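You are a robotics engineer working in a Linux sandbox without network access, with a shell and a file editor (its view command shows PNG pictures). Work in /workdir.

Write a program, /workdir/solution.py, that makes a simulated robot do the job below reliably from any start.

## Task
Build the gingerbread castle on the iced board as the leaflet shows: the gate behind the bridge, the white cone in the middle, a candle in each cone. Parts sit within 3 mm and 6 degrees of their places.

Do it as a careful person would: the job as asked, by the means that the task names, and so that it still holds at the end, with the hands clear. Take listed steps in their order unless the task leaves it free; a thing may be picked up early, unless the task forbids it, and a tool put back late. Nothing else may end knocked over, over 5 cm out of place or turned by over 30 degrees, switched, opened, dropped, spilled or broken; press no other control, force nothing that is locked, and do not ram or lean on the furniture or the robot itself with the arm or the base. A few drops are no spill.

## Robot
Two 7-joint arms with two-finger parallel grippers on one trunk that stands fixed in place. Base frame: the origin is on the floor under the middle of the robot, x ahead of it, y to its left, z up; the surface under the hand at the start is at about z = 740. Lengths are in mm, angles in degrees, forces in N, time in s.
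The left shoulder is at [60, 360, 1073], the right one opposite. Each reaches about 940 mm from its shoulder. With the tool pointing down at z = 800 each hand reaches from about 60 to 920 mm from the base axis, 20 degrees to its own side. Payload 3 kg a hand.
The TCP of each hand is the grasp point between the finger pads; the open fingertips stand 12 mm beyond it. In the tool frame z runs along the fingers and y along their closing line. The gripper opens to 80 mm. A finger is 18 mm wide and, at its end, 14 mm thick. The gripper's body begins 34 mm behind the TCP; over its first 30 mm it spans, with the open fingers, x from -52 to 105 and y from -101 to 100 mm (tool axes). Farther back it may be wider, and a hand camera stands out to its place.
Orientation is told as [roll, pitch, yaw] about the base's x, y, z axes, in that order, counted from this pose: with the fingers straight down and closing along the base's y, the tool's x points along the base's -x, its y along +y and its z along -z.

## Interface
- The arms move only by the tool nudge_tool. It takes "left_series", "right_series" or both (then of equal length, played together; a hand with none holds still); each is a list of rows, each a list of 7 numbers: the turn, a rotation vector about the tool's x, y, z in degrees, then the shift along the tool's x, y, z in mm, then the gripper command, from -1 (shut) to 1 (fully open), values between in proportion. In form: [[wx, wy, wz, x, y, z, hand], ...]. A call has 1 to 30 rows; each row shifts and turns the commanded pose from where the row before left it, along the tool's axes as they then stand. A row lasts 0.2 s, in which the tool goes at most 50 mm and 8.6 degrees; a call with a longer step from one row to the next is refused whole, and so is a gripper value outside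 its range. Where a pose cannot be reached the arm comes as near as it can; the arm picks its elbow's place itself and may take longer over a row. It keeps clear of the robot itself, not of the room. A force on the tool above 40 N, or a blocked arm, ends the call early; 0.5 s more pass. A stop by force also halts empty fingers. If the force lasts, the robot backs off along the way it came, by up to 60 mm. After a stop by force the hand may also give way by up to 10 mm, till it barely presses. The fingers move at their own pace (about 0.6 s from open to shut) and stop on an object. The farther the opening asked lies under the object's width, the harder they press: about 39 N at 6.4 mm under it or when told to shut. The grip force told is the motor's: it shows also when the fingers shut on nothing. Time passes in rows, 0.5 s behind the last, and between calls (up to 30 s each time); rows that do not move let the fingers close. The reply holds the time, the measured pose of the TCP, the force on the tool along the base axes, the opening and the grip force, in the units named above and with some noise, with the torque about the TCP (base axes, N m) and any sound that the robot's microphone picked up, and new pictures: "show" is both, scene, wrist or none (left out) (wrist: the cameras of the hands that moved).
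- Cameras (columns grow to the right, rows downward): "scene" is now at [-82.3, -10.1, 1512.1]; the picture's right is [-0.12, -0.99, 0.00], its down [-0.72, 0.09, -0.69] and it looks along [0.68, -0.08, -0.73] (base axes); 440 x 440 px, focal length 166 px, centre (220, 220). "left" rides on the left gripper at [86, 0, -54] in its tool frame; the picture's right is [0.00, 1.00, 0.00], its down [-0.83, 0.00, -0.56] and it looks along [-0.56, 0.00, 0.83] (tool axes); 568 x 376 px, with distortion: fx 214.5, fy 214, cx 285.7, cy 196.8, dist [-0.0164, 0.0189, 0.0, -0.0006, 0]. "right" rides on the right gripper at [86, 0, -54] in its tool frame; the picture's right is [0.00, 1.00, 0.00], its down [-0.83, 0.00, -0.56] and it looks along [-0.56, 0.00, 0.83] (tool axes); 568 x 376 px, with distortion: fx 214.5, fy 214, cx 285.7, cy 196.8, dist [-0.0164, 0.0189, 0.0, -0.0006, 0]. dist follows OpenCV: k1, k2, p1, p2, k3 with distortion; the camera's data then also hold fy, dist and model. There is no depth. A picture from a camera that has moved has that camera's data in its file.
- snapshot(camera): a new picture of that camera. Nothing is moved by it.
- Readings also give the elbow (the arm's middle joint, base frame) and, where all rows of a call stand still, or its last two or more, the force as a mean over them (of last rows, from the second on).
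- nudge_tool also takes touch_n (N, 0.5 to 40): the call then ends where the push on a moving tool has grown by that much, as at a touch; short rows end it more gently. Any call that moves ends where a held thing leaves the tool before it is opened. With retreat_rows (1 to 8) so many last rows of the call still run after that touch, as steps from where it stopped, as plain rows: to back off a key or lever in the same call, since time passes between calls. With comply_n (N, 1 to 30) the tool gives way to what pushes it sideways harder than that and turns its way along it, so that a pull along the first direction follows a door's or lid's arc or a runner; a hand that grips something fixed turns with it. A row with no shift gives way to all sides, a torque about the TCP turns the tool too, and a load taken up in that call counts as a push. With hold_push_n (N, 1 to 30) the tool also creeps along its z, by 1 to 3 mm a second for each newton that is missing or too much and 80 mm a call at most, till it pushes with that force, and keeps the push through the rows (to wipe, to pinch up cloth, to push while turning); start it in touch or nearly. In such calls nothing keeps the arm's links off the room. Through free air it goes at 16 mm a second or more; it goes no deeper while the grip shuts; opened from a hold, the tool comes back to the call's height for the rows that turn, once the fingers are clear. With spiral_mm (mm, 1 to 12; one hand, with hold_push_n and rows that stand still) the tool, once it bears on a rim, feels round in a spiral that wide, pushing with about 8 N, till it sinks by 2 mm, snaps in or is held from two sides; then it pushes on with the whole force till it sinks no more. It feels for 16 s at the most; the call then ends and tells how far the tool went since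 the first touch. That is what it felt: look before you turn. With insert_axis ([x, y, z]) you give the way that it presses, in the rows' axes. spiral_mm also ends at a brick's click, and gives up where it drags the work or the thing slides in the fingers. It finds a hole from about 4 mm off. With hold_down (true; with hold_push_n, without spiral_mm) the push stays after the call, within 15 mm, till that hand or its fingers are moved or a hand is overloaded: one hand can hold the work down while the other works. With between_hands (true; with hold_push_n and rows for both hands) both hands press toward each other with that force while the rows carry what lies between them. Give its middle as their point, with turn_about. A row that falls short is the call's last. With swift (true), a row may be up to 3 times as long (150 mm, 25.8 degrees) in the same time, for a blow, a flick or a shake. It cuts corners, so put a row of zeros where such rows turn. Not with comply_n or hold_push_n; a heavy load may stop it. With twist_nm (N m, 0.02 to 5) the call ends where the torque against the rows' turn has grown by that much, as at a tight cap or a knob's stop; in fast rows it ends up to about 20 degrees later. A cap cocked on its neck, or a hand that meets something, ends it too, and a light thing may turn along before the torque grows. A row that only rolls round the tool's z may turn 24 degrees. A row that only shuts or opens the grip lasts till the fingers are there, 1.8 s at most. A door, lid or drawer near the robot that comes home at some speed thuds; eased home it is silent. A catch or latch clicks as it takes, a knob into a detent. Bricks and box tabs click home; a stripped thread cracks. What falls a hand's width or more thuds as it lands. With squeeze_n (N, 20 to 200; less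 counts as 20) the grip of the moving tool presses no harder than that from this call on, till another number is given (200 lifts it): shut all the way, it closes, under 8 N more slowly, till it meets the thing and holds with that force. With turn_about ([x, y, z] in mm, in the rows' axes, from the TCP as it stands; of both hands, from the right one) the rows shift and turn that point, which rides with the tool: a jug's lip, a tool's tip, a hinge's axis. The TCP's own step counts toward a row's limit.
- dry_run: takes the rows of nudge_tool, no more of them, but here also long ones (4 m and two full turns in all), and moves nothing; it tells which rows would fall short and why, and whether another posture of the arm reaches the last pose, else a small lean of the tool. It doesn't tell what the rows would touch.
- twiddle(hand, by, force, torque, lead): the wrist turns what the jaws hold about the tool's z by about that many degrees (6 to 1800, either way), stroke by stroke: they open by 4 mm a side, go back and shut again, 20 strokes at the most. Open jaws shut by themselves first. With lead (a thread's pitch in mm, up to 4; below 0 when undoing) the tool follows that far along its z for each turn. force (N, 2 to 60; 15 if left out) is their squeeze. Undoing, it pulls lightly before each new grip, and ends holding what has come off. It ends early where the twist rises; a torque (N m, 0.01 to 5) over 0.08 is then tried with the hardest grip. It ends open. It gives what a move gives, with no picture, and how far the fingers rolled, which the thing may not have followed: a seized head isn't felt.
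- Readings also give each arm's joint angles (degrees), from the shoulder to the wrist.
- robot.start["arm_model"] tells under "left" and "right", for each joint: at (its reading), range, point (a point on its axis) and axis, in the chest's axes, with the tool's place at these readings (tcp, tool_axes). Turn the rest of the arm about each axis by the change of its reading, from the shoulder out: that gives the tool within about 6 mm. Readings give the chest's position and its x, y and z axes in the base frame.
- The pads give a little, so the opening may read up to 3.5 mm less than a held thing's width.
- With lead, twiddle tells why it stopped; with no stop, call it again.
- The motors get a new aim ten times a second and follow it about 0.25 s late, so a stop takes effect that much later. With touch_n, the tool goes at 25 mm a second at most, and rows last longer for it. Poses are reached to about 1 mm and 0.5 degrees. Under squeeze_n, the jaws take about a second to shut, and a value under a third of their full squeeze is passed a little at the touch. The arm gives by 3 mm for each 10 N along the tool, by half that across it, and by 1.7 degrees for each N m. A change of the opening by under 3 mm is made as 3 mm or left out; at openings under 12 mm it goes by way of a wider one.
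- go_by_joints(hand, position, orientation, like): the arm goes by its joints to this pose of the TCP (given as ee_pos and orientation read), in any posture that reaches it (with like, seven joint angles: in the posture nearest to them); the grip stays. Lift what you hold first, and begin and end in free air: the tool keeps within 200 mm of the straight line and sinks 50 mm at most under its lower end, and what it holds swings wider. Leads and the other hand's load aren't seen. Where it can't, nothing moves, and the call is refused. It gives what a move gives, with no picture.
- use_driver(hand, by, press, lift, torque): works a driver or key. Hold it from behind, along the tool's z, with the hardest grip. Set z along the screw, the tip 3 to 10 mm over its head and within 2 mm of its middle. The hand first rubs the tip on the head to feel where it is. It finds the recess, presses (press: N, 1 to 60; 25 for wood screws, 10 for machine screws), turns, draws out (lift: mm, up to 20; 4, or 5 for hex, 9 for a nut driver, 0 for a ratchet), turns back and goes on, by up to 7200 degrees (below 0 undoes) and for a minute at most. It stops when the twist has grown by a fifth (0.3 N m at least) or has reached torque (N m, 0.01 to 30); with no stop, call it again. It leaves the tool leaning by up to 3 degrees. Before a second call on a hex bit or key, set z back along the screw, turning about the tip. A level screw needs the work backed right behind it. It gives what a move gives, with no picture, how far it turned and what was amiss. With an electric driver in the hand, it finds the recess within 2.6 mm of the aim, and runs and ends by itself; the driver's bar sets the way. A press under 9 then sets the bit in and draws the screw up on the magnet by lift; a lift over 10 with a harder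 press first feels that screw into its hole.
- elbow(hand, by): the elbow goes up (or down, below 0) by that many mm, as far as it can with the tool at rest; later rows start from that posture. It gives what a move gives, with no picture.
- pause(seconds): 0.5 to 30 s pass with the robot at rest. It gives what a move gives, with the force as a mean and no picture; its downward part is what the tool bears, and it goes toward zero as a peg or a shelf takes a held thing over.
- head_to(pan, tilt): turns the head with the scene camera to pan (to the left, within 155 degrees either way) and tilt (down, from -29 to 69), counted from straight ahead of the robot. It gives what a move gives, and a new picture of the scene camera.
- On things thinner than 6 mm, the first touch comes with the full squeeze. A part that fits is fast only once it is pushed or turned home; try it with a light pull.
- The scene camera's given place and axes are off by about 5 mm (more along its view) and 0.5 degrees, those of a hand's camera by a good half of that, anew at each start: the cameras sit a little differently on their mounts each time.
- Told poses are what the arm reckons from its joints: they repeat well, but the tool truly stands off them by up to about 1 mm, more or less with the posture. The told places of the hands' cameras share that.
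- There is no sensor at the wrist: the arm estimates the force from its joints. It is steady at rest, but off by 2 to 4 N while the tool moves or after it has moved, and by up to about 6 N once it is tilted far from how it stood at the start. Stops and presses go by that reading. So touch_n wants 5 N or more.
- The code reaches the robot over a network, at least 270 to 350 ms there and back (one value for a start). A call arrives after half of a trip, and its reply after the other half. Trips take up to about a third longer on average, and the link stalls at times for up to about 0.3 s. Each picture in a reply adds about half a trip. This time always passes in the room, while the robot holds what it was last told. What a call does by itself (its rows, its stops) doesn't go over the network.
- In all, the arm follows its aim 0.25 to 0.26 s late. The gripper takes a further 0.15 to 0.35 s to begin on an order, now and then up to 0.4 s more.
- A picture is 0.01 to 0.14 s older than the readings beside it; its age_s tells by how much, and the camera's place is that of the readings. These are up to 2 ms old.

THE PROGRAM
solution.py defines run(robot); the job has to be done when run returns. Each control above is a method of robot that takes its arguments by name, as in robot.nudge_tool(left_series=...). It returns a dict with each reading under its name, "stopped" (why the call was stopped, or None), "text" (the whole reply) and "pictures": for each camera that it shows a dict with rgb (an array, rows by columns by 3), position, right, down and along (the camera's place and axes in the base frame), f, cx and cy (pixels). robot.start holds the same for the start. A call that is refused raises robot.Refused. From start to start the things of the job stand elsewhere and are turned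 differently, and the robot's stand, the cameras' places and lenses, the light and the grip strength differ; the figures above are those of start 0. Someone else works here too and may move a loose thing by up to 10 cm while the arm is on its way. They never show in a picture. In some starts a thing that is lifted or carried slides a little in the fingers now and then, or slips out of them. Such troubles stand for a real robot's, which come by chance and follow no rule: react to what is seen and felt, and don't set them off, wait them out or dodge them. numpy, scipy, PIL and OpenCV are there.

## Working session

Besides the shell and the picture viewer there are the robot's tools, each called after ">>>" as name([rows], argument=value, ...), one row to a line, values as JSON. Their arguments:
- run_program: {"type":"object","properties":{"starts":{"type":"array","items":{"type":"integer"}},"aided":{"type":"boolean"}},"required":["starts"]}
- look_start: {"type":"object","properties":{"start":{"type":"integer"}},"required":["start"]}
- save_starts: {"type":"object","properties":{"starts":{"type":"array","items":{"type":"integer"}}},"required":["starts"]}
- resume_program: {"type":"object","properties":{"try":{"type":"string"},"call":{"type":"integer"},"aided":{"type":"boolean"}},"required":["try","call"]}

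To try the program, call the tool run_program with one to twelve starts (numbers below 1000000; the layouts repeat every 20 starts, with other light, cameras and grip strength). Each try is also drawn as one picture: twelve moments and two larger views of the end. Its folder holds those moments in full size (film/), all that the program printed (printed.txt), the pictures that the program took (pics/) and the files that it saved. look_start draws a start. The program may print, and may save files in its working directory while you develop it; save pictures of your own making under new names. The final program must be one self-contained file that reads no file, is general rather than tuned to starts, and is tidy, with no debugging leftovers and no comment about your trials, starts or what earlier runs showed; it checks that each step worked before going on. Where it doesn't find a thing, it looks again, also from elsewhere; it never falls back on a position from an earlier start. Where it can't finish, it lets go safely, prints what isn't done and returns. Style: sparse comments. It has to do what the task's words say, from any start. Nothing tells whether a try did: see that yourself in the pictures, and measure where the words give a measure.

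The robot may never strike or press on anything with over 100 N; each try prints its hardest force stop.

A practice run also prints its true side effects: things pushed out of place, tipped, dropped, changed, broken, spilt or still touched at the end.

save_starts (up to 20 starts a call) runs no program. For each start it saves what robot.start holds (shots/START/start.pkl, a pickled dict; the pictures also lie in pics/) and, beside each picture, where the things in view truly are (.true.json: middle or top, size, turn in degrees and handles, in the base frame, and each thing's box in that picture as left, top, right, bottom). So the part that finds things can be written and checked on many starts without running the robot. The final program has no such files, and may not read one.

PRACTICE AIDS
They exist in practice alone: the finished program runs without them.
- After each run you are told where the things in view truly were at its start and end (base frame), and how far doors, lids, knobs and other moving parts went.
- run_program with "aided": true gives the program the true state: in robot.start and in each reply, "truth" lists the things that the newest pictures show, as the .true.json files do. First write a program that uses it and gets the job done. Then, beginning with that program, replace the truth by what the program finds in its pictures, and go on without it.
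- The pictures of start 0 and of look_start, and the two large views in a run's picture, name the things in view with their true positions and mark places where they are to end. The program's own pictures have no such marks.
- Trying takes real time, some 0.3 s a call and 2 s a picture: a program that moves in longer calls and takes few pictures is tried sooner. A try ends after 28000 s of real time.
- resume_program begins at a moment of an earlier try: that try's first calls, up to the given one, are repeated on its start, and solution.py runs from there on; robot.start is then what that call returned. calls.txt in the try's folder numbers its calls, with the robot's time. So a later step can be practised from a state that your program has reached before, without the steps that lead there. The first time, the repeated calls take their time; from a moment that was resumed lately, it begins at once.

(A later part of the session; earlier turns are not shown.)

>>> run_program(starts=[130,140,141,142,143,144,145,146,147,148,154,157], aided=false)

```text
start 130: the program ran to its end; ended at 1045 s after 506 calls; force stops 0; side effects: none; picture: runs/018_start130/film.png
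truly, at the start (base frame, mm): iced cake board middle [626.0, -12.0, 749.0], turned -90.0 degrees; big gingerbread tower middle [728.0, 288.0, 800.0], turned -99.0 degrees; grooved gingerbread tower middle [743.0, 377.0, 790.0], turned -99.0 degrees; grooved gingerbread tower middle [713.0, 200.0, 790.0], turned -99.0 degrees; grooved gingerbread tower middle [664.0, 390.0, 790.0], turned -9.0 degrees; grooved gingerbread tower middle [634.0, 213.0, 790.0], turned 81.0 degrees; gingerbread gate panel middle [690.0, -351.0, 777.0], turned -88.0 degrees; gingerbread window panel middle [748.0, -349.0, 777.0], turned -88.0 degrees; gingerbread window panel middle [632.0, -354.0, 777.0], turned -88.0 degrees; gingerbread window panel middle [574.0, -356.0, 777.0], turned -88.0 degrees; pink wafer cone middle [588.0, 403.0, 769.0], turned -99.0 degrees; pink wafer cone middle [558.0, 226.0, 769.0], turned -99.0 degrees; pink wafer cone middle [516.0, 415.0, 769.0], turned -99.0 degrees; pink wafer cone middle [501.0, 326.0, 769.0], turned -99.0 degrees; white wafer cone middle [573.0, 314.0, 769.0], turned -99.0 degrees; chocolate bridge middle [649.0, 302.0, 752.0], turned -99.0 degrees
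truly, at the end (base frame, mm): iced cake board middle [626.0, -12.0, 749.0], turned -90.0 degrees; big gingerbread tower middle [648.0, -12.0, 808.0], turned 180.0 degrees; grooved gingerbread tower middle [711.0, 50.0, 798.0], turned 180.0 degrees; grooved gingerbread tower middle [586.0, 50.0, 798.0], turned -90.0 degrees; grooved gingerbread tower middle [586.0, -74.0, 798.0], turned 0.0 degrees; grooved gingerbread tower middle [711.0, -74.0, 798.0], turned 90.0 degrees; gingerbread gate panel middle [586.0, -13.0, 791.0], turned -90.0 degrees; gingerbread window panel middle [711.0, -13.0, 791.0], turned -90.0 degrees; gingerbread window panel middle [647.0, -74.0, 791.0], turned 180.0 degrees; gingerbread window panel middle [648.0, 50.0, 791.0], turned -180.0 degrees; pink wafer cone middle [586.0, -74.0, 862.0], turned 132.0 degrees; birthday candle middle [711.0, -74.0, 901.0], turned -71.0 degrees; pink wafer cone middle [710.0, 50.0, 862.0], turned -117.0 degrees; birthday candle middle [648.0, -12.0, 921.0], turned -57.0 degrees; pink wafer cone middle [586.0, 51.0, 862.0], turned 141.0 degrees; birthday candle middle [711.0, 50.0, 901.0], turned -57.0 degrees
The castle is built.
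calls [455, 130] clock 1045.2 cpu 97 MB 183

start 140: the program ran to its end; ended at 1169 s after 532 calls; force stops 0; side effects: none; picture: runs/018_start140/film.png
truly, at the start (base frame, mm): iced cake board middle [608.0, -85.0, 749.0], turned -85.0 degrees; big gingerbread tower middle [736.0, 219.0, 800.0], turned -93.0 degrees; grooved gingerbread tower middle [740.0, 309.0, 790.0], turned -93.0 degrees; grooved gingerbread tower middle [732.0, 129.0, 790.0], turned -93.0 degrees; grooved gingerbread tower middle [660.0, 312.0, 790.0], turned -3.0 degrees; grooved gingerbread tower middle [652.0, 133.0, 790.0], turned 87.0 degrees; gingerbread gate panel middle [685.0, -400.0, 777.0], turned -95.0 degrees; gingerbread window panel middle [743.0, -406.0, 777.0], turned -95.0 degrees; gingerbread window panel middle [628.0, -395.0, 777.0], turned -95.0 degrees; gingerbread window panel middle [570.0, -390.0, 777.0], turned -95.0 degrees; pink wafer cone middle [583.0, 316.0, 769.0], turned -93.0 degrees; birthday candle middle [512.0, -304.0, 772.0], turned -95.0 degrees; pink wafer cone middle [575.0, 136.0, 769.0], turned -93.0 degrees; birthday candle middle [508.0, -344.0, 772.0], turned -95.0 degrees; pink wafer cone middle [510.0, 319.0, 769.0], turned -93.0 degrees; birthday candle middle [504.0, -384.0, 772.0], turned -95.0 degrees
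truly, at the end (base frame, mm): iced cake board middle [608.0, -85.0, 749.0], turned -85.0 degrees; big gingerbread tower middle [630.0, -83.0, 808.0], turned -85.0 degrees; grooved gingerbread tower middle [686.0, -16.0, 798.0], turned -175.0 degrees; grooved gingerbread tower middle [563.0, -27.0, 798.0], turned -85.0 degrees; grooved gingerbread tower middle [573.0, -151.0, 798.0], turned 5.0 degrees; grooved gingerbread tower middle [697.0, -140.0, 798.0], turned 95.0 degrees; gingerbread gate panel middle [568.0, -89.0, 791.0], turned -85.0 degrees; gingerbread window panel middle [636.0, -145.0, 791.0], turned -175.0 degrees; gingerbread window panel middle [624.0, -22.0, 791.0], turned -175.0 degrees; gingerbread window panel middle [691.0, -78.0, 791.0], turned -85.0 degrees; pink wafer cone middle [573.0, -150.0, 862.0], turned -118.0 degrees; pink wafer cone middle [697.0, -140.0, 862.0], turned -118.0 degrees; pink wafer cone middle [564.0, -27.0, 862.0], turned 152.0 degrees; pink wafer cone middle [686.0, -17.0, 862.0], turned -43.0 degrees; birthday candle middle [564.0, -27.0, 901.0], turned -44.0 degrees; white wafer cone middle [630.0, -84.0, 882.0], turned -118.0 degrees
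Setback: not found: wall.
The castle is built.
calls [487, 146] clock 1168.5 cpu 120 MB 204

start 141: the program ran to its end; ended at 1119 s after 542 calls; force stops 0; side effects: none; picture: runs/018_start141/film.png
truly, at the start (base frame, mm): iced cake board middle [601.0, -133.0, 749.0], turned -100.0 degrees; big gingerbread tower middle [674.0, 157.0, 800.0], turned -97.0 degrees; grooved gingerbread tower middle [686.0, 246.0, 790.0], turned -97.0 degrees; grooved gingerbread tower middle [663.0, 67.0, 790.0], turned -97.0 degrees; grooved gingerbread tower middle [606.0, 256.0, 790.0], turned -7.0 degrees; grooved gingerbread tower middle [583.0, 78.0, 790.0], turned 83.0 degrees; gingerbread gate panel middle [625.0, -442.0, 777.0], turned -91.0 degrees; gingerbread window panel middle [683.0, -443.0, 777.0], turned -91.0 degrees; gingerbread window panel middle [567.0, -441.0, 777.0], turned -91.0 degrees; gingerbread window panel middle [509.0, -439.0, 777.0], turned -91.0 degrees; pink wafer cone middle [530.0, 266.0, 769.0], turned -97.0 degrees; pink wafer cone middle [507.0, 87.0, 769.0], turned -97.0 degrees; pink wafer cone middle [457.0, 275.0, 769.0], turned -97.0 degrees; pink wafer cone middle [446.0, 186.0, 769.0], turned -97.0 degrees; white wafer cone middle [518.0, 177.0, 769.0], turned -97.0 degrees; chocolate bridge middle [595.0, 167.0, 752.0], turned -97.0 degrees
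truly, at the end (base frame, mm): iced cake board middle [601.0, -133.0, 749.0], turned -100.0 degrees; big gingerbread tower middle [623.0, -136.0, 808.0], turned -100.0 degrees; grooved gingerbread tower middle [551.0, -186.0, 798.0], turned -10.0 degrees; grooved gingerbread tower middle [695.0, -86.0, 798.0], turned 170.0 degrees; grooved gingerbread tower middle [573.0, -65.0, 798.0], turned -100.0 degrees; grooved gingerbread tower middle [673.0, -209.0, 798.0], turned 80.0 degrees; gingerbread gate panel middle [562.0, -126.0, 791.0], turned -100.0 degrees; gingerbread window panel middle [684.0, -147.0, 791.0], turned -100.0 degrees; gingerbread window panel middle [635.0, -76.0, 791.0], turned 170.0 degrees; gingerbread window panel middle [613.0, -198.0, 791.0], turned 170.0 degrees; pink wafer cone middle [572.0, -64.0, 862.0], turned -66.0 degrees; birthday candle middle [572.0, -64.0, 901.0], turned -55.0 degrees; pink wafer cone middle [694.0, -86.0, 862.0], turned -123.0 degrees; birthday candle middle [673.0, -208.0, 901.0], turned -72.0 degrees; pink wafer cone middle [552.0, -187.0, 862.0], turned 163.0 degrees; birthday candle middle [552.0, -187.0, 901.0], turned -58.0 degrees
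Setback: the bridge is not seen in the hand.
Setback: the bridge is not seen in the hand.
The castle is built.
calls [484, 137] clock 1119.3 cpu 101 MB 187

start 142: the program ran to its end; ended at 711 s after 283 calls; force stops 0; side effects: none; picture: runs/018_start142/film.png
truly, at the start (base frame, mm): iced cake board middle [648.0, -26.0, 749.0], turned -94.0 degrees; big gingerbread tower middle [725.0, 267.0, 800.0], turned -93.0 degrees; grooved gingerbread tower middle [729.0, 356.0, 790.0], turned -93.0 degrees; grooved gingerbread tower middle [720.0, 177.0, 790.0], turned -93.0 degrees; grooved gingerbread tower middle [649.0, 360.0, 790.0], turned -3.0 degrees; grooved gingerbread tower middle [641.0, 180.0, 790.0], turned 87.0 degrees; gingerbread gate panel middle [663.0, -311.0, 777.0], turned -90.0 degrees; gingerbread window panel middle [721.0, -310.0, 777.0], turned -90.0 degrees; gingerbread window panel middle [605.0, -311.0, 777.0], turned -90.0 degrees; gingerbread window panel middle [547.0, -312.0, 777.0], turned -90.0 degrees; pink wafer cone middle [572.0, 364.0, 769.0], turned -93.0 degrees; birthday candle middle [481.0, -232.0, 772.0], turned -90.0 degrees; pink wafer cone middle [564.0, 184.0, 769.0], turned -93.0 degrees; birthday candle middle [481.0, -272.0, 772.0], turned -90.0 degrees; pink wafer cone middle [499.0, 367.0, 769.0], turned -93.0 degrees; birthday candle middle [481.0, -312.0, 772.0], turned -90.0 degrees
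truly, at the end (base frame, mm): iced cake board middle [648.0, -26.0, 749.0], turned -94.0 degrees; big gingerbread tower middle [671.0, -28.0, 808.0], turned -94.0 degrees; grooved gingerbread tower middle [737.0, 29.0, 798.0], turned 176.0 degrees; grooved gingerbread tower middle [795.0, 184.0, 765.0], turned -81.0 degrees; grooved gingerbread tower middle [614.0, 38.0, 798.0], turned -94.0 degrees; grooved gingerbread tower middle [728.0, -94.0, 798.0], turned 86.0 degrees; gingerbread gate panel middle [663.0, -311.0, 777.0], turned -90.0 degrees; gingerbread window panel middle [721.0, -310.0, 777.0], turned -90.0 degrees; gingerbread window panel middle [605.0, -311.0, 777.0], turned -90.0 degrees; gingerbread window panel middle [547.0, -312.0, 777.0], turned -90.0 degrees; pink wafer cone middle [572.0, 364.0, 769.0], turned -93.0 degrees; birthday candle middle [481.0, -232.0, 772.0], turned -90.0 degrees; pink wafer cone middle [564.0, 184.0, 769.0], turned -93.0 degrees; birthday candle middle [481.0, -272.0, 772.0], turned -90.0 degrees; pink wafer cone middle [499.0, 367.0, 769.0], turned -93.0 degrees; birthday candle middle [481.0, -312.0, 772.0], turned -90.0 degrees
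Setback: the left arm was stopped: stopped in row 6 (left hand): the held thing left the tool; the commanded pose is now the measured one.
Setback: not found: tower.
Setback: not found: tower.
Setback: not found: tower.
Setback: not found: tower.
Setback: not found: tower.
Setback: not found: tower.
Not done, not in place: 1 x tower, 1 x gate, 3 x wall, 1 x bridge, 4 x pink cone, 1 x white cone, 5 x candle
calls [245, 94] clock 710.7 cpu 73 MB 182

start 143: the program ran to its end; ended at 1041 s after 502 calls; force stops 0; side effects: none; picture: runs/018_start143/film.png
truly, at the start (base frame, mm): iced cake board middle [612.0, -91.0, 749.0], turned -170.0 degrees; big gingerbread tower middle [678.0, 227.0, 800.0], turned -87.0 degrees; grooved gingerbread tower middle [674.0, 316.0, 790.0], turned -87.0 degrees; grooved gingerbread tower middle [682.0, 137.0, 790.0], turned -87.0 degrees; grooved gingerbread tower middle [594.0, 313.0, 790.0], turned 3.0 degrees; grooved gingerbread tower middle [602.0, 133.0, 790.0], turned 93.0 degrees; gingerbread gate panel middle [626.0, -425.0, 777.0], turned -98.0 degrees; gingerbread window panel middle [684.0, -433.0, 777.0], turned -98.0 degrees; gingerbread window panel middle [569.0, -417.0, 777.0], turned -98.0 degrees; gingerbread window panel middle [511.0, -409.0, 777.0], turned -98.0 degrees; pink wafer cone middle [517.0, 309.0, 769.0], turned -87.0 degrees; birthday candle middle [457.0, -321.0, 772.0], turned -98.0 degrees; pink wafer cone middle [525.0, 129.0, 769.0], turned -87.0 degrees; birthday candle middle [452.0, -361.0, 772.0], turned -98.0 degrees; pink wafer cone middle [444.0, 306.0, 769.0], turned -87.0 degrees; birthday candle middle [446.0, -400.0, 772.0], turned -98.0 degrees
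truly, at the end (base frame, mm): iced cake board middle [612.0, -91.0, 749.0], turned -170.0 degrees; big gingerbread tower middle [615.0, -112.0, 808.0], turned -80.0 degrees; grooved gingerbread tower middle [666.0, -41.0, 798.0], turned -171.0 degrees; grooved gingerbread tower middle [544.0, -62.0, 798.0], turned -80.0 degrees; grooved gingerbread tower middle [565.0, -184.0, 798.0], turned 10.0 degrees; grooved gingerbread tower middle [687.0, -163.0, 798.0], turned 99.0 degrees; gingerbread gate panel middle [606.0, -51.0, 791.0], turned -170.0 degrees; gingerbread window panel middle [554.0, -123.0, 791.0], turned -80.0 degrees; gingerbread window panel middle [626.0, -174.0, 791.0], turned -171.0 degrees; gingerbread window panel middle [676.0, -101.0, 791.0], turned -80.0 degrees; pink wafer cone middle [565.0, -183.0, 862.0], turned -63.0 degrees; birthday candle middle [545.0, -61.0, 901.0], turned -76.0 degrees; pink wafer cone middle [686.0, -162.0, 862.0], turned -106.0 degrees; birthday candle middle [685.0, -163.0, 901.0], turned -75.0 degrees; pink wafer cone middle [545.0, -62.0, 862.0], turned -33.0 degrees; birthday candle middle [615.0, -113.0, 921.0], turned -75.0 degrees
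The castle is built.
calls [459, 130] clock 1040.8 cpu 93 MB 183

start 144: the program ran to its end; ended at 1110 s after 526 calls; force stops 0; side effects: none; picture: runs/018_start144/film.png
truly, at the start (base frame, mm): iced cake board middle [627.0, -92.0, 749.0], turned -83.0 degrees; big gingerbread tower middle [732.0, 243.0, 800.0], turned -93.0 degrees; grooved gingerbread tower middle [737.0, 333.0, 790.0], turned -93.0 degrees; grooved gingerbread tower middle [727.0, 153.0, 790.0], turned -93.0 degrees; grooved gingerbread tower middle [657.0, 338.0, 790.0], turned -3.0 degrees; grooved gingerbread tower middle [647.0, 158.0, 790.0], turned 87.0 degrees; gingerbread gate panel middle [671.0, -378.0, 777.0], turned -89.0 degrees; gingerbread window panel middle [729.0, -377.0, 777.0], turned -89.0 degrees; gingerbread window panel middle [613.0, -379.0, 777.0], turned -89.0 degrees; gingerbread window panel middle [555.0, -380.0, 777.0], turned -89.0 degrees; pink wafer cone middle [580.0, 342.0, 769.0], turned -93.0 degrees; birthday candle middle [487.0, -301.0, 772.0], turned -89.0 degrees; pink wafer cone middle [570.0, 162.0, 769.0], turned -93.0 degrees; birthday candle middle [488.0, -341.0, 772.0], turned -89.0 degrees; pink wafer cone middle [507.0, 346.0, 769.0], turned -93.0 degrees; birthday candle middle [489.0, -381.0, 772.0], turned -89.0 degrees
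truly, at the end (base frame, mm): iced cake board middle [627.0, -92.0, 749.0], turned -83.0 degrees; big gingerbread tower middle [649.0, -90.0, 808.0], turned -83.0 degrees; grooved gingerbread tower middle [703.0, -20.0, 798.0], turned -173.0 degrees; grooved gingerbread tower middle [580.0, -35.0, 798.0], turned -83.0 degrees; grooved gingerbread tower middle [595.0, -159.0, 798.0], turned 7.0 degrees; grooved gingerbread tower middle [717.0, -144.0, 798.0], turned 97.0 degrees; gingerbread gate panel middle [587.0, -97.0, 791.0], turned -83.0 degrees; gingerbread window panel middle [711.0, -83.0, 791.0], turned -83.0 degrees; gingerbread window panel middle [656.0, -151.0, 791.0], turned -173.0 degrees; gingerbread window panel middle [640.0, -28.0, 791.0], turned -173.0 degrees; pink wafer cone middle [703.0, -20.0, 862.0], turned -102.0 degrees; birthday candle middle [595.0, -158.0, 901.0], turned -79.0 degrees; pink wafer cone middle [718.0, -144.0, 862.0], turned -117.0 degrees; birthday candle middle [718.0, -144.0, 901.0], turned -67.0 degrees; pink wafer cone middle [580.0, -34.0, 862.0], turned -131.0 degrees; birthday candle middle [704.0, -20.0, 901.0], turned -66.0 degrees
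Setback: not sitting right: candle.
The castle is built.
calls [482, 138] clock 1110.1 cpu 105 MB 185

start 145: the program ran to its end; ended at 1075 s after 501 calls; force stops 0; side effects: none; picture: runs/018_start145/film.png
truly, at the start (base frame, mm): iced cake board middle [616.0, -130.0, 749.0], turned -84.0 degrees; big gingerbread tower middle [725.0, 188.0, 800.0], turned -83.0 degrees; grooved gingerbread tower middle [714.0, 278.0, 790.0], turned -83.0 degrees; grooved gingerbread tower middle [735.0, 99.0, 790.0], turned -83.0 degrees; grooved gingerbread tower middle [635.0, 268.0, 790.0], turned 7.0 degrees; grooved gingerbread tower middle [656.0, 90.0, 790.0], turned 97.0 degrees; gingerbread gate panel middle [691.0, -430.0, 777.0], turned -88.0 degrees; gingerbread window panel middle [749.0, -429.0, 777.0], turned -88.0 degrees; gingerbread window panel middle [633.0, -432.0, 777.0], turned -88.0 degrees; gingerbread window panel middle [575.0, -434.0, 777.0], turned -88.0 degrees; pink wafer cone middle [558.0, 259.0, 769.0], turned -83.0 degrees; birthday candle middle [506.0, -356.0, 772.0], turned -88.0 degrees; pink wafer cone middle [579.0, 81.0, 769.0], turned -83.0 degrees; birthday candle middle [508.0, -396.0, 772.0], turned -88.0 degrees; pink wafer cone middle [486.0, 251.0, 769.0], turned -83.0 degrees; birthday candle middle [509.0, -436.0, 772.0], turned -88.0 degrees
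truly, at the end (base frame, mm): iced cake board middle [616.0, -130.0, 749.0], turned -84.0 degrees; big gingerbread tower middle [638.0, -127.0, 808.0], turned -84.0 degrees; grooved gingerbread tower middle [693.0, -59.0, 798.0], turned -174.0 degrees; grooved gingerbread tower middle [570.0, -72.0, 798.0], turned -84.0 degrees; grooved gingerbread tower middle [583.0, -195.0, 798.0], turned 6.0 degrees; grooved gingerbread tower middle [707.0, -182.0, 798.0], turned 96.0 degrees; gingerbread gate panel middle [576.0, -134.0, 791.0], turned -84.0 degrees; gingerbread window panel middle [700.0, -119.0, 791.0], turned -84.0 degrees; gingerbread window panel middle [646.0, -188.0, 791.0], turned -174.0 degrees; gingerbread window panel middle [631.0, -65.0, 791.0], turned -174.0 degrees; pink wafer cone middle [583.0, -194.0, 862.0], turned -61.0 degrees; birthday candle middle [692.0, -58.0, 901.0], turned -67.0 degrees; pink wafer cone middle [707.0, -182.0, 862.0], turned -107.0 degrees; birthday candle middle [583.0, -194.0, 901.0], turned -67.0 degrees; pink wafer cone middle [570.0, -72.0, 862.0], turned -122.0 degrees; birthday candle middle [570.0, -72.0, 901.0], turned -50.0 degrees
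The castle is built.
calls [458, 130] clock 1074.8 cpu 99 MB 184

start 146: the program ran to its end; ended at 1079 s after 512 calls; force stops 0; side effects: none; picture: runs/018_start146/film.png
truly, at the start (base frame, mm): iced cake board middle [548.0, -28.0, 749.0], turned -105.0 degrees; big gingerbread tower middle [637.0, 297.0, 800.0], turned -87.0 degrees; grooved gingerbread tower middle [631.0, 387.0, 790.0], turned -87.0 degrees; grooved gingerbread tower middle [642.0, 207.0, 790.0], turned -87.0 degrees; grooved gingerbread tower middle [552.0, 382.0, 790.0], turned 3.0 degrees; grooved gingerbread tower middle [562.0, 202.0, 790.0], turned 93.0 degrees; gingerbread gate panel middle [594.0, -412.0, 777.0], turned -93.0 degrees; gingerbread window panel middle [651.0, -415.0, 777.0], turned -93.0 degrees; gingerbread window panel middle [536.0, -409.0, 777.0], turned -93.0 degrees; gingerbread window panel middle [478.0, -407.0, 777.0], turned -93.0 degrees; pink wafer cone middle [475.0, 378.0, 769.0], turned -87.0 degrees; pink wafer cone middle [486.0, 198.0, 769.0], turned -87.0 degrees; pink wafer cone middle [402.0, 373.0, 769.0], turned -87.0 degrees; pink wafer cone middle [407.0, 283.0, 769.0], turned -87.0 degrees; white wafer cone middle [480.0, 288.0, 769.0], turned -87.0 degrees; chocolate bridge middle [557.0, 292.0, 752.0], turned -87.0 degrees
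truly, at the end (base frame, mm): iced cake board middle [547.0, -28.0, 749.0], turned -105.0 degrees; big gingerbread tower middle [568.0, -33.0, 808.0], turned -105.0 degrees; grooved gingerbread tower middle [644.0, 12.0, 798.0], turned 165.0 degrees; grooved gingerbread tower middle [524.0, 42.0, 798.0], turned -104.0 degrees; grooved gingerbread tower middle [493.0, -78.0, 798.0], turned -14.0 degrees; grooved gingerbread tower middle [614.0, -109.0, 798.0], turned 76.0 degrees; gingerbread gate panel middle [510.0, -17.0, 791.0], turned -105.0 degrees; gingerbread window panel middle [629.0, -49.0, 791.0], turned -104.0 degrees; gingerbread window panel middle [584.0, 26.0, 791.0], turned -14.0 degrees; gingerbread window panel middle [553.0, -93.0, 791.0], turned 166.0 degrees; pink wafer cone middle [525.0, 43.0, 862.0], turned -35.0 degrees; birthday candle middle [494.0, -78.0, 901.0], turned -63.0 degrees; pink wafer cone middle [645.0, 12.0, 862.0], turned -118.0 degrees; birthday candle middle [645.0, 12.0, 901.0], turned -63.0 degrees; pink wafer cone middle [494.0, -78.0, 862.0], turned 136.0 degrees; birthday candle middle [568.0, -32.0, 921.0], turned -63.0 degrees
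The castle is built.
calls [456, 130] clock 1078.8 cpu 93 MB 187

start 147: the program ran to its end; ended at 1044 s after 503 calls; force stops 0; side effects: none; picture: runs/018_start147/film.png
truly, at the start (base frame, mm): iced cake board middle [595.0, -95.0, 749.0], turned -92.0 degrees; big gingerbread tower middle [664.0, 235.0, 800.0], turned -90.0 degrees; grooved gingerbread tower middle [664.0, 325.0, 790.0], turned -90.0 degrees; grooved gingerbread tower middle [663.0, 145.0, 790.0], turned -90.0 degrees; grooved gingerbread tower middle [584.0, 326.0, 790.0], turned 0.0 degrees; grooved gingerbread tower middle [583.0, 146.0, 790.0], turned 90.0 degrees; gingerbread gate panel middle [648.0, -419.0, 777.0], turned -91.0 degrees; gingerbread window panel middle [706.0, -421.0, 777.0], turned -91.0 degrees; gingerbread window panel middle [590.0, -418.0, 777.0], turned -91.0 degrees; gingerbread window panel middle [532.0, -417.0, 777.0], turned -91.0 degrees; pink wafer cone middle [507.0, 326.0, 769.0], turned -90.0 degrees; pink wafer cone middle [506.0, 146.0, 769.0], turned -90.0 degrees; pink wafer cone middle [434.0, 327.0, 769.0], turned -90.0 degrees; pink wafer cone middle [434.0, 237.0, 769.0], turned -90.0 degrees; white wafer cone middle [507.0, 236.0, 769.0], turned -90.0 degrees; chocolate bridge middle [584.0, 236.0, 752.0], turned -90.0 degrees
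truly, at the end (base frame, mm): iced cake board middle [595.0, -95.0, 749.0], turned -92.0 degrees; big gingerbread tower middle [617.0, -96.0, 808.0], turned -92.0 degrees; grooved gingerbread tower middle [682.0, -36.0, 798.0], turned 178.0 degrees; grooved gingerbread tower middle [558.0, -31.0, 798.0], turned -92.0 degrees; grooved gingerbread tower middle [552.0, -155.0, 798.0], turned -2.0 degrees; grooved gingerbread tower middle [676.0, -160.0, 798.0], turned 87.0 degrees; gingerbread gate panel middle [555.0, -93.0, 791.0], turned -93.0 degrees; gingerbread window panel middle [679.0, -98.0, 791.0], turned -93.0 degrees; gingerbread window panel middle [620.0, -34.0, 791.0], turned 177.0 degrees; gingerbread window panel middle [616.0, -158.0, 791.0], turned 178.0 degrees; pink wafer cone middle [558.0, -31.0, 862.0], turned -114.0 degrees; birthday candle middle [558.0, -31.0, 901.0], turned -63.0 degrees; pink wafer cone middle [683.0, -37.0, 862.0], turned -108.0 degrees; birthday candle middle [683.0, -37.0, 901.0], turned -74.0 degrees; pink wafer cone middle [552.0, -155.0, 862.0], turned -138.0 degrees; birthday candle middle [677.0, -161.0, 901.0], turned -79.0 degrees
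The castle is built.
calls [458, 131] clock 1044.3 cpu 104 MB 199

start 148: the program ran to its end; ended at 1030 s after 501 calls; force stops 0; side effects: none; picture: runs/018_start148/film.png
truly, at the start (base frame, mm): iced cake board middle [595.0, -15.0, 749.0], turned -96.0 degrees; big gingerbread tower middle [668.0, 282.0, 800.0], turned -90.0 degrees; grooved gingerbread tower middle [668.0, 372.0, 790.0], turned -90.0 degrees; grooved gingerbread tower middle [668.0, 192.0, 790.0], turned -90.0 degrees; grooved gingerbread tower middle [588.0, 372.0, 790.0], turned 0.0 degrees; grooved gingerbread tower middle [588.0, 192.0, 790.0], turned 90.0 degrees; gingerbread gate panel middle [613.0, -297.0, 777.0], turned -92.0 degrees; gingerbread window panel middle [671.0, -299.0, 777.0], turned -92.0 degrees; gingerbread window panel middle [555.0, -294.0, 777.0], turned -92.0 degrees; gingerbread window panel middle [497.0, -292.0, 777.0], turned -92.0 degrees; pink wafer cone middle [511.0, 372.0, 769.0], turned -90.0 degrees; birthday candle middle [434.0, -210.0, 772.0], turned -92.0 degrees; pink wafer cone middle [511.0, 192.0, 769.0], turned -90.0 degrees; birthday candle middle [432.0, -250.0, 772.0], turned -92.0 degrees; pink wafer cone middle [438.0, 373.0, 769.0], turned -90.0 degrees; birthday candle middle [431.0, -290.0, 772.0], turned -92.0 degrees
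truly, at the end (base frame, mm): iced cake board middle [595.0, -15.0, 749.0], turned -96.0 degrees; big gingerbread tower middle [617.0, -17.0, 808.0], turned -96.0 degrees; grooved gingerbread tower middle [686.0, 38.0, 798.0], turned 174.0 degrees; grooved gingerbread tower middle [561.0, 50.0, 798.0], turned -96.0 degrees; grooved gingerbread tower middle [672.0, -86.0, 798.0], turned 84.0 degrees; grooved gingerbread tower middle [549.0, -73.0, 798.0], turned -6.0 degrees; gingerbread gate panel middle [556.0, -12.0, 791.0], turned -96.0 degrees; gingerbread window panel middle [611.0, -80.0, 791.0], turned 174.0 degrees; gingerbread window panel middle [623.0, 44.0, 791.0], turned 174.0 degrees; gingerbread window panel middle [679.0, -25.0, 791.0], turned -96.0 degrees; pink wafer cone middle [561.0, 51.0, 862.0], turned -111.0 degrees; birthday candle middle [617.0, -17.0, 921.0], turned -67.0 degrees; pink wafer cone middle [686.0, 38.0, 862.0], turned -96.0 degrees; birthday candle middle [673.0, -87.0, 901.0], turned -81.0 degrees; pink wafer cone middle [548.0, -72.0, 862.0], turned -126.0 degrees; birthday candle middle [561.0, 51.0, 901.0], turned -66.0 degrees
The castle is built.
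calls [456, 131] clock 1029.5 cpu 104 MB 199

start 154: the program ran to its end; ended at 1102 s after 520 calls; force stops 0; side effects: none; picture: runs/018_start154/film.png
truly, at the start (base frame, mm): iced cake board middle [713.0, -189.0, 749.0], turned -83.0 degrees; big gingerbread tower middle [769.0, 117.0, 800.0], turned -92.0 degrees; grooved gingerbread tower middle [773.0, 207.0, 790.0], turned -92.0 degrees; grooved gingerbread tower middle [765.0, 27.0, 790.0], turned -92.0 degrees; grooved gingerbread tower middle [693.0, 210.0, 790.0], turned -2.0 degrees; grooved gingerbread tower middle [685.0, 30.0, 790.0], turned 88.0 degrees; gingerbread gate panel middle [720.0, -490.0, 777.0], turned -91.0 degrees; gingerbread window panel middle [778.0, -491.0, 777.0], turned -91.0 degrees; gingerbread window panel middle [662.0, -489.0, 777.0], turned -91.0 degrees; gingerbread window panel middle [604.0, -489.0, 777.0], turned -91.0 degrees; pink wafer cone middle [616.0, 214.0, 769.0], turned -92.0 degrees; birthday candle middle [539.0, -408.0, 772.0], turned -91.0 degrees; pink wafer cone middle [608.0, 34.0, 769.0], turned -92.0 degrees; birthday candle middle [539.0, -448.0, 772.0], turned -91.0 degrees; pink wafer cone middle [543.0, 217.0, 769.0], turned -92.0 degrees; birthday candle middle [538.0, -488.0, 772.0], turned -91.0 degrees
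truly, at the end (base frame, mm): iced cake board middle [713.0, -189.0, 749.0], turned -83.0 degrees; big gingerbread tower middle [735.0, -187.0, 808.0], turned 7.0 degrees; grooved gingerbread tower middle [666.0, -133.0, 798.0], turned -83.0 degrees; grooved gingerbread tower middle [789.0, -118.0, 798.0], turned -173.0 degrees; grooved gingerbread tower middle [680.0, -255.0, 798.0], turned 7.0 degrees; grooved gingerbread tower middle [804.0, -241.0, 798.0], turned 97.0 degrees; gingerbread gate panel middle [673.0, -194.0, 791.0], turned -83.0 degrees; gingerbread window panel middle [796.0, -180.0, 791.0], turned -83.0 degrees; gingerbread window panel middle [741.0, -249.0, 791.0], turned -173.0 degrees; gingerbread window panel middle [727.0, -125.0, 791.0], turned -173.0 degrees; pink wafer cone middle [665.0, -132.0, 862.0], turned -71.0 degrees; birthday candle middle [803.0, -241.0, 901.0], turned -84.0 degrees; pink wafer cone middle [804.0, -240.0, 862.0], turned -115.0 degrees; birthday candle middle [789.0, -118.0, 901.0], turned -69.0 degrees; pink wafer cone middle [681.0, -256.0, 862.0], turned -85.0 degrees; birthday candle middle [680.0, -256.0, 901.0], turned -84.0 degrees
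The castle is built.
calls [474, 135] clock 1101.4 cpu 91 MB 187

start 157: the program ran to its end; ended at 1135 s after 540 calls; force stops 0; side effects: none; picture: runs/018_start157/film.png
truly, at the start (base frame, mm): iced cake board middle [709.0, -93.0, 749.0], turned -83.0 degrees; big gingerbread tower middle [820.0, 212.0, 800.0], turned -88.0 degrees; grooved gingerbread tower middle [816.0, 302.0, 790.0], turned -88.0 degrees; grooved gingerbread tower middle [824.0, 122.0, 790.0], turned -88.0 degrees; grooved gingerbread tower middle [736.0, 298.0, 790.0], turned 2.0 degrees; grooved gingerbread tower middle [744.0, 118.0, 790.0], turned 92.0 degrees; gingerbread gate panel middle [768.0, -432.0, 777.0], turned -89.0 degrees; gingerbread window panel middle [826.0, -431.0, 777.0], turned -89.0 degrees; gingerbread window panel middle [710.0, -433.0, 777.0], turned -89.0 degrees; gingerbread window panel middle [652.0, -434.0, 777.0], turned -89.0 degrees; pink wafer cone middle [659.0, 295.0, 769.0], turned -88.0 degrees; birthday candle middle [585.0, -355.0, 772.0], turned -89.0 degrees; pink wafer cone middle [667.0, 115.0, 769.0], turned -88.0 degrees; birthday candle middle [586.0, -395.0, 772.0], turned -89.0 degrees; pink wafer cone middle [587.0, 292.0, 769.0], turned -88.0 degrees; birthday candle middle [586.0, -435.0, 772.0], turned -89.0 degrees
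truly, at the end (base frame, mm): iced cake board middle [709.0, -93.0, 749.0], turned -83.0 degrees; big gingerbread tower middle [731.0, -91.0, 808.0], turned -82.0 degrees; grooved gingerbread tower middle [661.0, -37.0, 798.0], turned -82.0 degrees; grooved gingerbread tower middle [785.0, -21.0, 798.0], turned -173.0 degrees; grooved gingerbread tower middle [677.0, -160.0, 798.0], turned 8.0 degrees; grooved gingerbread tower middle [801.0, -143.0, 798.0], turned 98.0 degrees; gingerbread gate panel middle [669.0, -98.0, 791.0], turned -83.0 degrees; gingerbread window panel middle [724.0, -29.0, 791.0], turned -173.0 degrees; gingerbread window panel middle [792.0, -83.0, 791.0], turned -83.0 degrees; gingerbread window panel middle [739.0, -152.0, 791.0], turned -173.0 degrees; pink wafer cone middle [678.0, -159.0, 862.0], turned -5.0 degrees; birthday candle middle [678.0, -159.0, 901.0], turned -67.0 degrees; pink wafer cone middle [800.0, -144.0, 862.0], turned -125.0 degrees; birthday candle middle [661.0, -37.0, 901.0], turned -65.0 degrees; pink wafer cone middle [662.0, -36.0, 862.0], turned -126.0 degrees; birthday candle middle [785.0, -21.0, 901.0], turned -111.0 degrees
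Setback: the pink cone is not where it was.
Setback: not sitting right: candle.
The castle is built.
calls [495, 142] clock 1135.3 cpu 104 MB 186
```

```bash
cd /workdir; for r in runs/018*; do echo $r; grep -E "TROUBLE|SLID|SLIP|ASKEW|GONE|ADOPT" $r/log.txt | cut -c1-190; done; grep -B22 -A8 "held thing left" runs/018_start142/log.txt | cut -c1-200 | head -50; grep -E "search|TROUBLE" runs/018_start140/log.txt | cut -c1-330
```

```text
runs/018_start130
runs/018_start140
TROUBLE not found: wall call 57
runs/018_start141
TROUBLE the bridge is not seen in the hand call 259
TROUBLE the bridge is not seen in the hand call 262
    SLID bridge [-0.   0.6 -3.3 -1.7 -0.   0. ]
    SLID bridge [-0.1 -1.2  0.1 -5.2  0.  -0. ]
runs/018_start142
TROUBLE the left arm was stopped: stopped in row 6 (left hand): the held thing left the tool; the commanded pose is now the measured one call 112
TROUBLE not found: tower call 144
TROUBLE not found: tower call 186
TROUBLE not found: tower call 210
TROUBLE not found: tower call 234
TROUBLE not found: tower call 258
TROUBLE not found: tower call 282
runs/018_start143
runs/018_start144
  ASKEW 15 candle [ 0.2 -0.1 -0.1 -3.5 -2.8  0. ] 
TROUBLE not sitting right: candle call 498
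    SLID candle [ 1.7  0.  -0.1  0.1 -1.7  0. ]
runs/018_start145
    SLID candle [ 1.7  0.1  0.5  0.1 -1.9  0. ]
runs/018_start146
    SLID pink cone [-1.3  0.  -1.6 -0.1  0.2 -0. ]
runs/018_start147
    SLID candle [  1.7  -0.1 -16.6  -0.1  -1.7  -0. ]
runs/018_start148
runs/018_start154
runs/018_start157
TROUBLE the pink cone is not where it was call 296
  ASKEW 15 candle [-0.3 -0.2 -0.1 -0.8 -4.5 -0. ] 
TROUBLE not sitting right: candle call 510
      fit tower [-0.1  0.1 -0.1 -0.  -0.   0. ] q0.78 n93 sd [0.1 0.2 0.1 0.  0.  0.6] 
      fit tower [-0.2  0.1 -0.1  0.  -0.  -0.1] q0.78 n93 sd [0.2 0.2 0.1 0.  0.  1.1] 
  look 28 right [729.6 -93.8 965.9] [ 0.2 -9.9 -4.1] open 36.1 t=226 elb [ 284. -285. 1298.]
      fit tower [-0.2 -0.1 -0.3  0.   0.2  0.1] q0.85 n96 sd [0.2 0.2 0.1 0.2 0.1 0.4] 
      fit board [-0.1  0.8  0.5 -0.  -0.  -0.2] q0.92 n271 sd [0.2 0.1 0.2 0.1 0.1 0.1] 
    feel False err [0.6 0.3 0.8] [-0.  -0.1 -0. ] F [0.3, -0.2, -1.7]
  look 29 right [729.4 -94.3 834.4] [ -0.  -10.   -4.6] open 36.1 t=231 elb [ 324. -274. 1245.]
      fit tower [-0.2 -0.2 -0.2 -0.   0.1  0. ] q0.83 n95 sd [0.2 0.2 0.1 0.2 0.1 0.5] 
      fit board [ 0.1 -0.3  0.4  0.  -0.  -0. ] q0.81 n91 sd [0.1 0.2 0.1 0.1 0.1 0.1] 
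    feel False err [ 0.1 -1.1 -0.2] [0.  0.4 0.1] F [0.2, 0.7, -2.1]
    near err [-0.3  0.6 -0.2] [ 0.  -0.1  0.1]
    feel False err [0.3 0.2 1.8] [-0.2 -0.1  0.1] F [-0.6, 0.1, 1.1]
  look 30 right [728.7 -94.3 877.4] [  0.1 -10.   -4.1] open 50.2 t=241 elb [ 310. -279. 1266.]
      fit board [0.  0.2 0.4 0.  0.  0. ] q0.83 n270 sd [0.1 0.1 0.1 0.1 0.1 0.1] 
PLAN 1 tower left direct cost 0.5 grasp 0 [  0.  -92.1] [  0.  -94.5] short 0.0 0.1s
  look 31 left [721.7 176.3 868.4] [  0.1   0.  -92. ] open 58.1 t=252 elb [ 303.  270. 1271.]
      fit tower [-0.1 -0.2  0.   0.  -0.   0. ] q0.77 n133 sd [0.3 0.1 0.3 0.  0.  0.5] 
      fit tower [-0.2 -0.2  0.1 -0.  -0.  -0.1] q0.77 n133 sd [0.4 0.1 0.4 0.  0.  0.6] 
    feel False err [0.2 0.1 0.7] [-0.1  0.   0. ] F [0.3, 0.0, 0.9]
  look 32 left [720.6 176.3 807.4] [  0.1   0.  -92.1] open 58.1 t=256 elb [ 322.  265. 1243.]
      fit tower [-0.1  0.1  0.4  0.  -0.  -0.1] q0.76 n100 sd [0.3 0.1 0.1 0.  0.  0.5] 
      fit tower [-0.2  0.   0.5  0.   0.  -0.4] q0.77 n99 sd [0.3 0.1 0.1 0.  0.  0.7] 
    stop left stopped in row 6 (left hand): the held thing left the tool [] [0.7, -0.4, -0.9] t=262 [720.  177.3 953.1] open 25.8
TROUBLE the left arm was stopped: stopped in row 6 (left hand): the held thing left the tool; the commanded pose is now the measured one call 112
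  look 33 left [618.7 206.4 953. ] [  0.1  -4.9 -15.4] open 80.2 t=270 elb [ 198.  316. 1366.]
  look 34 left [717.8 185.2 960.2] [  0.2  19.8 -75.1] open 80.2 t=274 elb [ 298.  275. 1279.]
  look 35 left [689.8 147.  955. ] [ 0.2 10.  44.6] open 80.2 t=280 elb [ 272.  274. 1306.]
  search 0.6s [] unsure []
  look 36 right [557.7 -77.5 951.7] [-0.1 -4.8 29.5] open 80.2 t=290 elb [ 189. -303. 1368.]
  look 37 right [649.2 -33.8 960.3] [ 0.2 19.8 89.4] open 80.2 t=295 elb [ 285. -248. 1282.]
  look 38 right [612.5  -4.5 955.2] [  0.    9.7 -30.2] open 80.2 t=301 elb [ 255. -255. 1313.]
  search 0.6s [] unsure []
  search 8.6s [('gate', 684, -400, 743, 84, 0), ('wall', 743, -406, 743, 84, 0), ('wall', 569, -389, 743, 84, 0), ('candle', 500, -423, 744, 0, 0), ('candle', 503, -383, 743, 0, 0), ('candle', 507, -343, 743, 0, 0), ('candle', 496, -463, 743, 0, 0), ('candle', 511, -303, 744, 0, 0)] unsure []
  search 7.5s [('keep', 735, 219, 744, 87, 0), ('tower', 652, 133, 744, 87, 0), ('tower', 660, 312, 744, -2, 0), ('tower', 739, 309, 744, -91, 0), ('tower', 732, 129, 744, -92, 0), ('pink cone', 510, 319, 744, 0, 0), ('white cone', 579, 226, 744, 0, 0), ('pink cone', 583, 316, 744, 0, 0), ('pink cone', 506, 229, 744, 0, 0), ('pi
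  search 9.8s [('keep', 736, 219, 744, 87, 0), ('tower', 652, 132, 744, 87, 0), ('tower', 660, 312, 744, -2, 0), ('tower', 740, 309, 744, -92, 0), ('tower', 732, 129, 744, -92, 0), ('pink cone', 583, 316, 744, 0, 0), ('white cone', 579, 226, 744, 0, 0), ('pink cone', 506, 229, 744, 0, 0), ('pink cone', 510, 319, 744, 0, 0), ('pi
  search 0.5s [] unsure []
  search 1.0s [] unsure []
  search 0.6s [] unsure []
TROUBLE not found: wall call 57
  search 0.6s [] unsure []
  search 1.5s [('wall', 627, -395, 743, 84, 0)] unsure []
```

View /workdir/runs/018_start142/film.png

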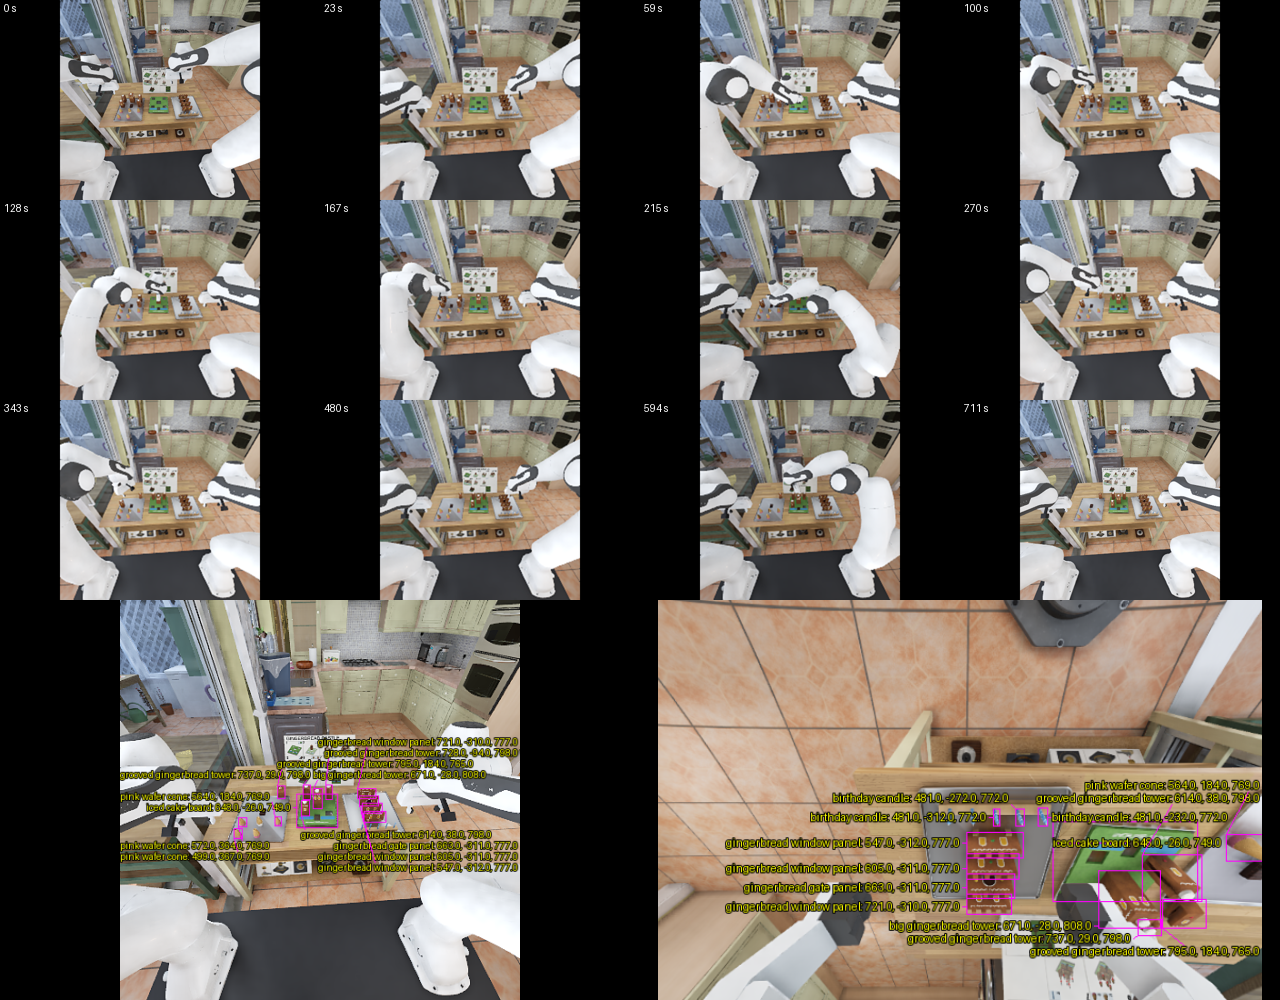

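```bash
cd /workdir
cat dev/drop.py; cat dev/drops.py; python3 dev/drops.py | cut -c1-200; grep -B8 -A3 -E "held thing left|not seen in the hand|slipped" runs/015_start97/log.txt runs/013_start42/log.txt | grep -E "look|stop|TROUBLE|SLIP" | cut -c1-200
```

```text
# ================================================================ drop experiment
_RNG = [None]; _DROP = [None]
_send2 = Arm.send
def send2(self, rows, **o):
    if self.load and _DROP[0] is not None and any(abs(x) > 1e-6 for r in rows for x in r[:6]):
        k = _DROP[0]; _DROP[0] -= len(rows)
        if k < len(rows):
            _DROP[0] = None; g = min(1, (self.opening + 7) / 40 - 1); load, self.load = self.load, None
            _send2(self, [r if i < k else [*r[:6], g] for i, r in enumerate(rows[:k + 3])] + [[0] * 6 + [g]] * 2)
            say('DROP', load.kind, self.tool[:3, 3], 'call', self.robot.n); self.load = load
            return _send2(self, [[0] * 6 + [-1]])
    return _send2(self, rows, **o)
Arm.send = send2
def run(robot):
    b = Builder(robot); seed = int(abs(robot.start['right_ee_pos'][0] * 10 + robot.start['pictures']['scene']['rgb'].sum())); rng = np.random.default_rng(seed)
    b.get_to_know()
    first, last = PLANS[int(round(b.centre[0] / 2)) * 2] if int(round(b.centre[0] / 2)) * 2 in PLANS else list(PLANS.values())[seed % len(PLANS)]
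    say('EXP', first, last); n = 0
    while (place := b.next_place()) and n <= last:
        try:
            job = b.plan(place); _DROP[0] = int(rng.integers(3, 30)) if n >= first else None
            b.pick(job); b.put(job.arm, job.put.pose, job.place)
            if not job.place: continue
        except Trouble as t:
            at = job.arm.tool[:3, 3].copy(); job.arm.load = None; _DROP[0] = None
            if job.thing in b.things: b.forget(job.thing)
            place.thing = True
            try:
                for side in SURVEY[:3]: b.look_at(b.nearest_arm(at), np.r_[at[:2], ICING], *side)
            except Trouble: pass
        n += 1
    for at in (*b.trays, b.centre):
        for side in SURVEY[:3]: b.look_at(b.nearest_arm(at), np.r_[at[:2], ICING], *side)
    print('exp', first, last, 'calls', _N)
PLANS = {-1: (0, 8), -2: (5, 9), -3: (9, 14), -4: (10, 19), -5: (1, 8), -6: (15, 19)}
exec(open('/workdir/dev/data.py').read())
for run in sorted(glob.glob('/workdir/runs/014*')):
    run=run.split('/')[-1];L=open(f'/workdir/runs/{run}/log.txt').read().split('\n');print(run)
    for i,l in enumerate(L):
        if l.startswith('DROP'):
            kind=l[5:l.index('[')].strip();at=np.array(l[l.index('[')+1:l.index(']')].split(),float)
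            ns=[int(x.split()[1]) for x in L[i:i+9] if x.startswith('  look')][:3]
            pre=[int(x.split()[1]) for x in L[:i] if x.startswith('  look')][-1]
            old={tuple(t['centre']) for n in range(4,pre+1) for t in loadv(run,n)[1]['truth'] or []}
            T={tuple(t['centre']):t for n in ns for t in loadv(run,n)[1]['truth'] or [] if KIND.get(t['name'])==kind and not any(np.linalg.norm(np.subtract(t['centre'],o))<1.8 for o in old)}
            B=loadv(run,pre)[1]['board']
            print('  ',kind,'foot z %.0f'%(at[2]-PARTS[kind].height),'at',apply(inverse(B),at)[:2].round(),ns[:1],[(apply(inverse(B),t['centre']).round().tolist(),t['tilt']) for t in T.values()])
014_start60
014_start61
runs/015_start97/log.txt-  look 94 left [586.1 292.2 825.9] [  0.1   0.1 -44.8] open 51.5 t=743 elb [ 250.  322. 1336.]
runs/015_start97/log.txt-  look 95 left [586.3 291.9 761.9] [ -0.3  -0.2 -45.3] open 51.5 t=748 elb [ 290.  317. 1301.]
runs/015_start97/log.txt:    stop left stopped in row 5 (left hand): the held thing left the tool [] [0.7, 1.4, -1.8] t=754 [586.2 291.7 922.4] open 6.6
runs/015_start97/log.txt:TROUBLE the left arm was stopped: stopped in row 5 (left hand): the held thing left the tool; the commanded pose is now the measured one call 361
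runs/015_start97/log.txt-  look 96 left [482.3 290.4 952.1] [ 0.1 -5.3 -7.4] open 80.0 t=758 elb [  78.  362. 1399.]
runs/015_start97/log.txt-  look 97 left [583.4 299.2 959.4] [ -0.3  20.1 -67.4] open 80.0 t=763 elb [ 196.  328. 1368.]
runs/015_start97/log.txt-  look 98 left [559.7 258.2 955.7] [-0.2 10.  52.5] open 80.0 t=769 elb [ 167.  339. 1381.]
runs/013_start42/log.txt-  look 31 left [720.  176.6 867.8] [ -0.2  -0.2 -92.5] open 58.0 t=241 elb [ 303.  271. 1272.]
runs/013_start42/log.txt-  look 32 left [720.7 177.7 807.2] [ -0.2   0.3 -92.5] open 58.0 t=246 elb [ 323.  265. 1242.]
runs/013_start42/log.txt:    stop left stopped in row 4 (left hand): the held thing left the tool [] [-0.7, 0.5, -2.2] t=252 [719.9 177.8 920.5] open 23.0
runs/013_start42/log.txt:TROUBLE the left arm was stopped: stopped in row 4 (left hand): the held thing left the tool; the commanded pose is now the measured one call 113
runs/013_start42/log.txt-  look 33 left [618.8 205.  953. ] [  0.1  -4.8 -15.6] open 79.9 t=259 elb [ 198.  314. 1365.]
runs/013_start42/log.txt-  look 34 left [717.4 184.7 959.2] [  0.1  20.1 -75.4] open 79.9 t=264 elb [ 298.  271. 1279.]
runs/013_start42/log.txt-  look 35 left [689.9 147.6 955.5] [-0.1 10.2 44.5] open 79.9 t=270 elb [ 272.  273. 1306.]
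runs/013_start42/log.txt-  look 61 right [665.5 -88.8 960.7] [ 0.   0.2 -4.1] open 5.2 t=477 elb [ 257. -278. 1320.]
runs/013_start42/log.txt-  look 62 right [666.3 -89.4 933.9] [ 0.   1.7 -4.2] open 5.2 t=481 elb [ 269. -274. 1309.]
runs/013_start42/log.txt:TROUBLE the wall has slipped out of the hand call 227
runs/013_start42/log.txt:    SLIP call 227 [666.5 -89.4 926.8] [ 0.   1.7 -4.2] t=483 stopped in row 2 (right hand): the held thing left the tool; the commanded pose is now the measured one []
runs/013_start42/log.txt-  look 63 right [ 569.3 -132.   953.2] [ 0.1 -5.  24.3] open 79.9 t=487 elb [ 179. -313. 1373.]
runs/013_start42/log.txt-  look 64 right [664.3 -97.7 959.4] [ 0.  20.  83.7] open 79.9 t=492 elb [ 280. -265. 1295.]
runs/013_start42/log.txt-  look 65 right [631.  -64.4 954.6] [ -0.2   9.8 -35.6] open 79.9 t=498 elb [ 251. -269. 1322.]Traceback (most recent call last):
  File "/workdir/dev/drops.py", line 12, in <module>
    print('  ',kind,'foot z %.0f'%(at[2]-PARTS[kind].height),'at',apply(inverse(B),at)[:2].round(),ns[:1],[(apply(inverse(B),t['centre']).round().tolist(),t['tilt']) for t in T.values()])
                                         ^^^^^^^^^^^^^^^^^^
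AttributeError: 'Handling' object has no attribute 'height'. Did you mean: 'heights'?
```

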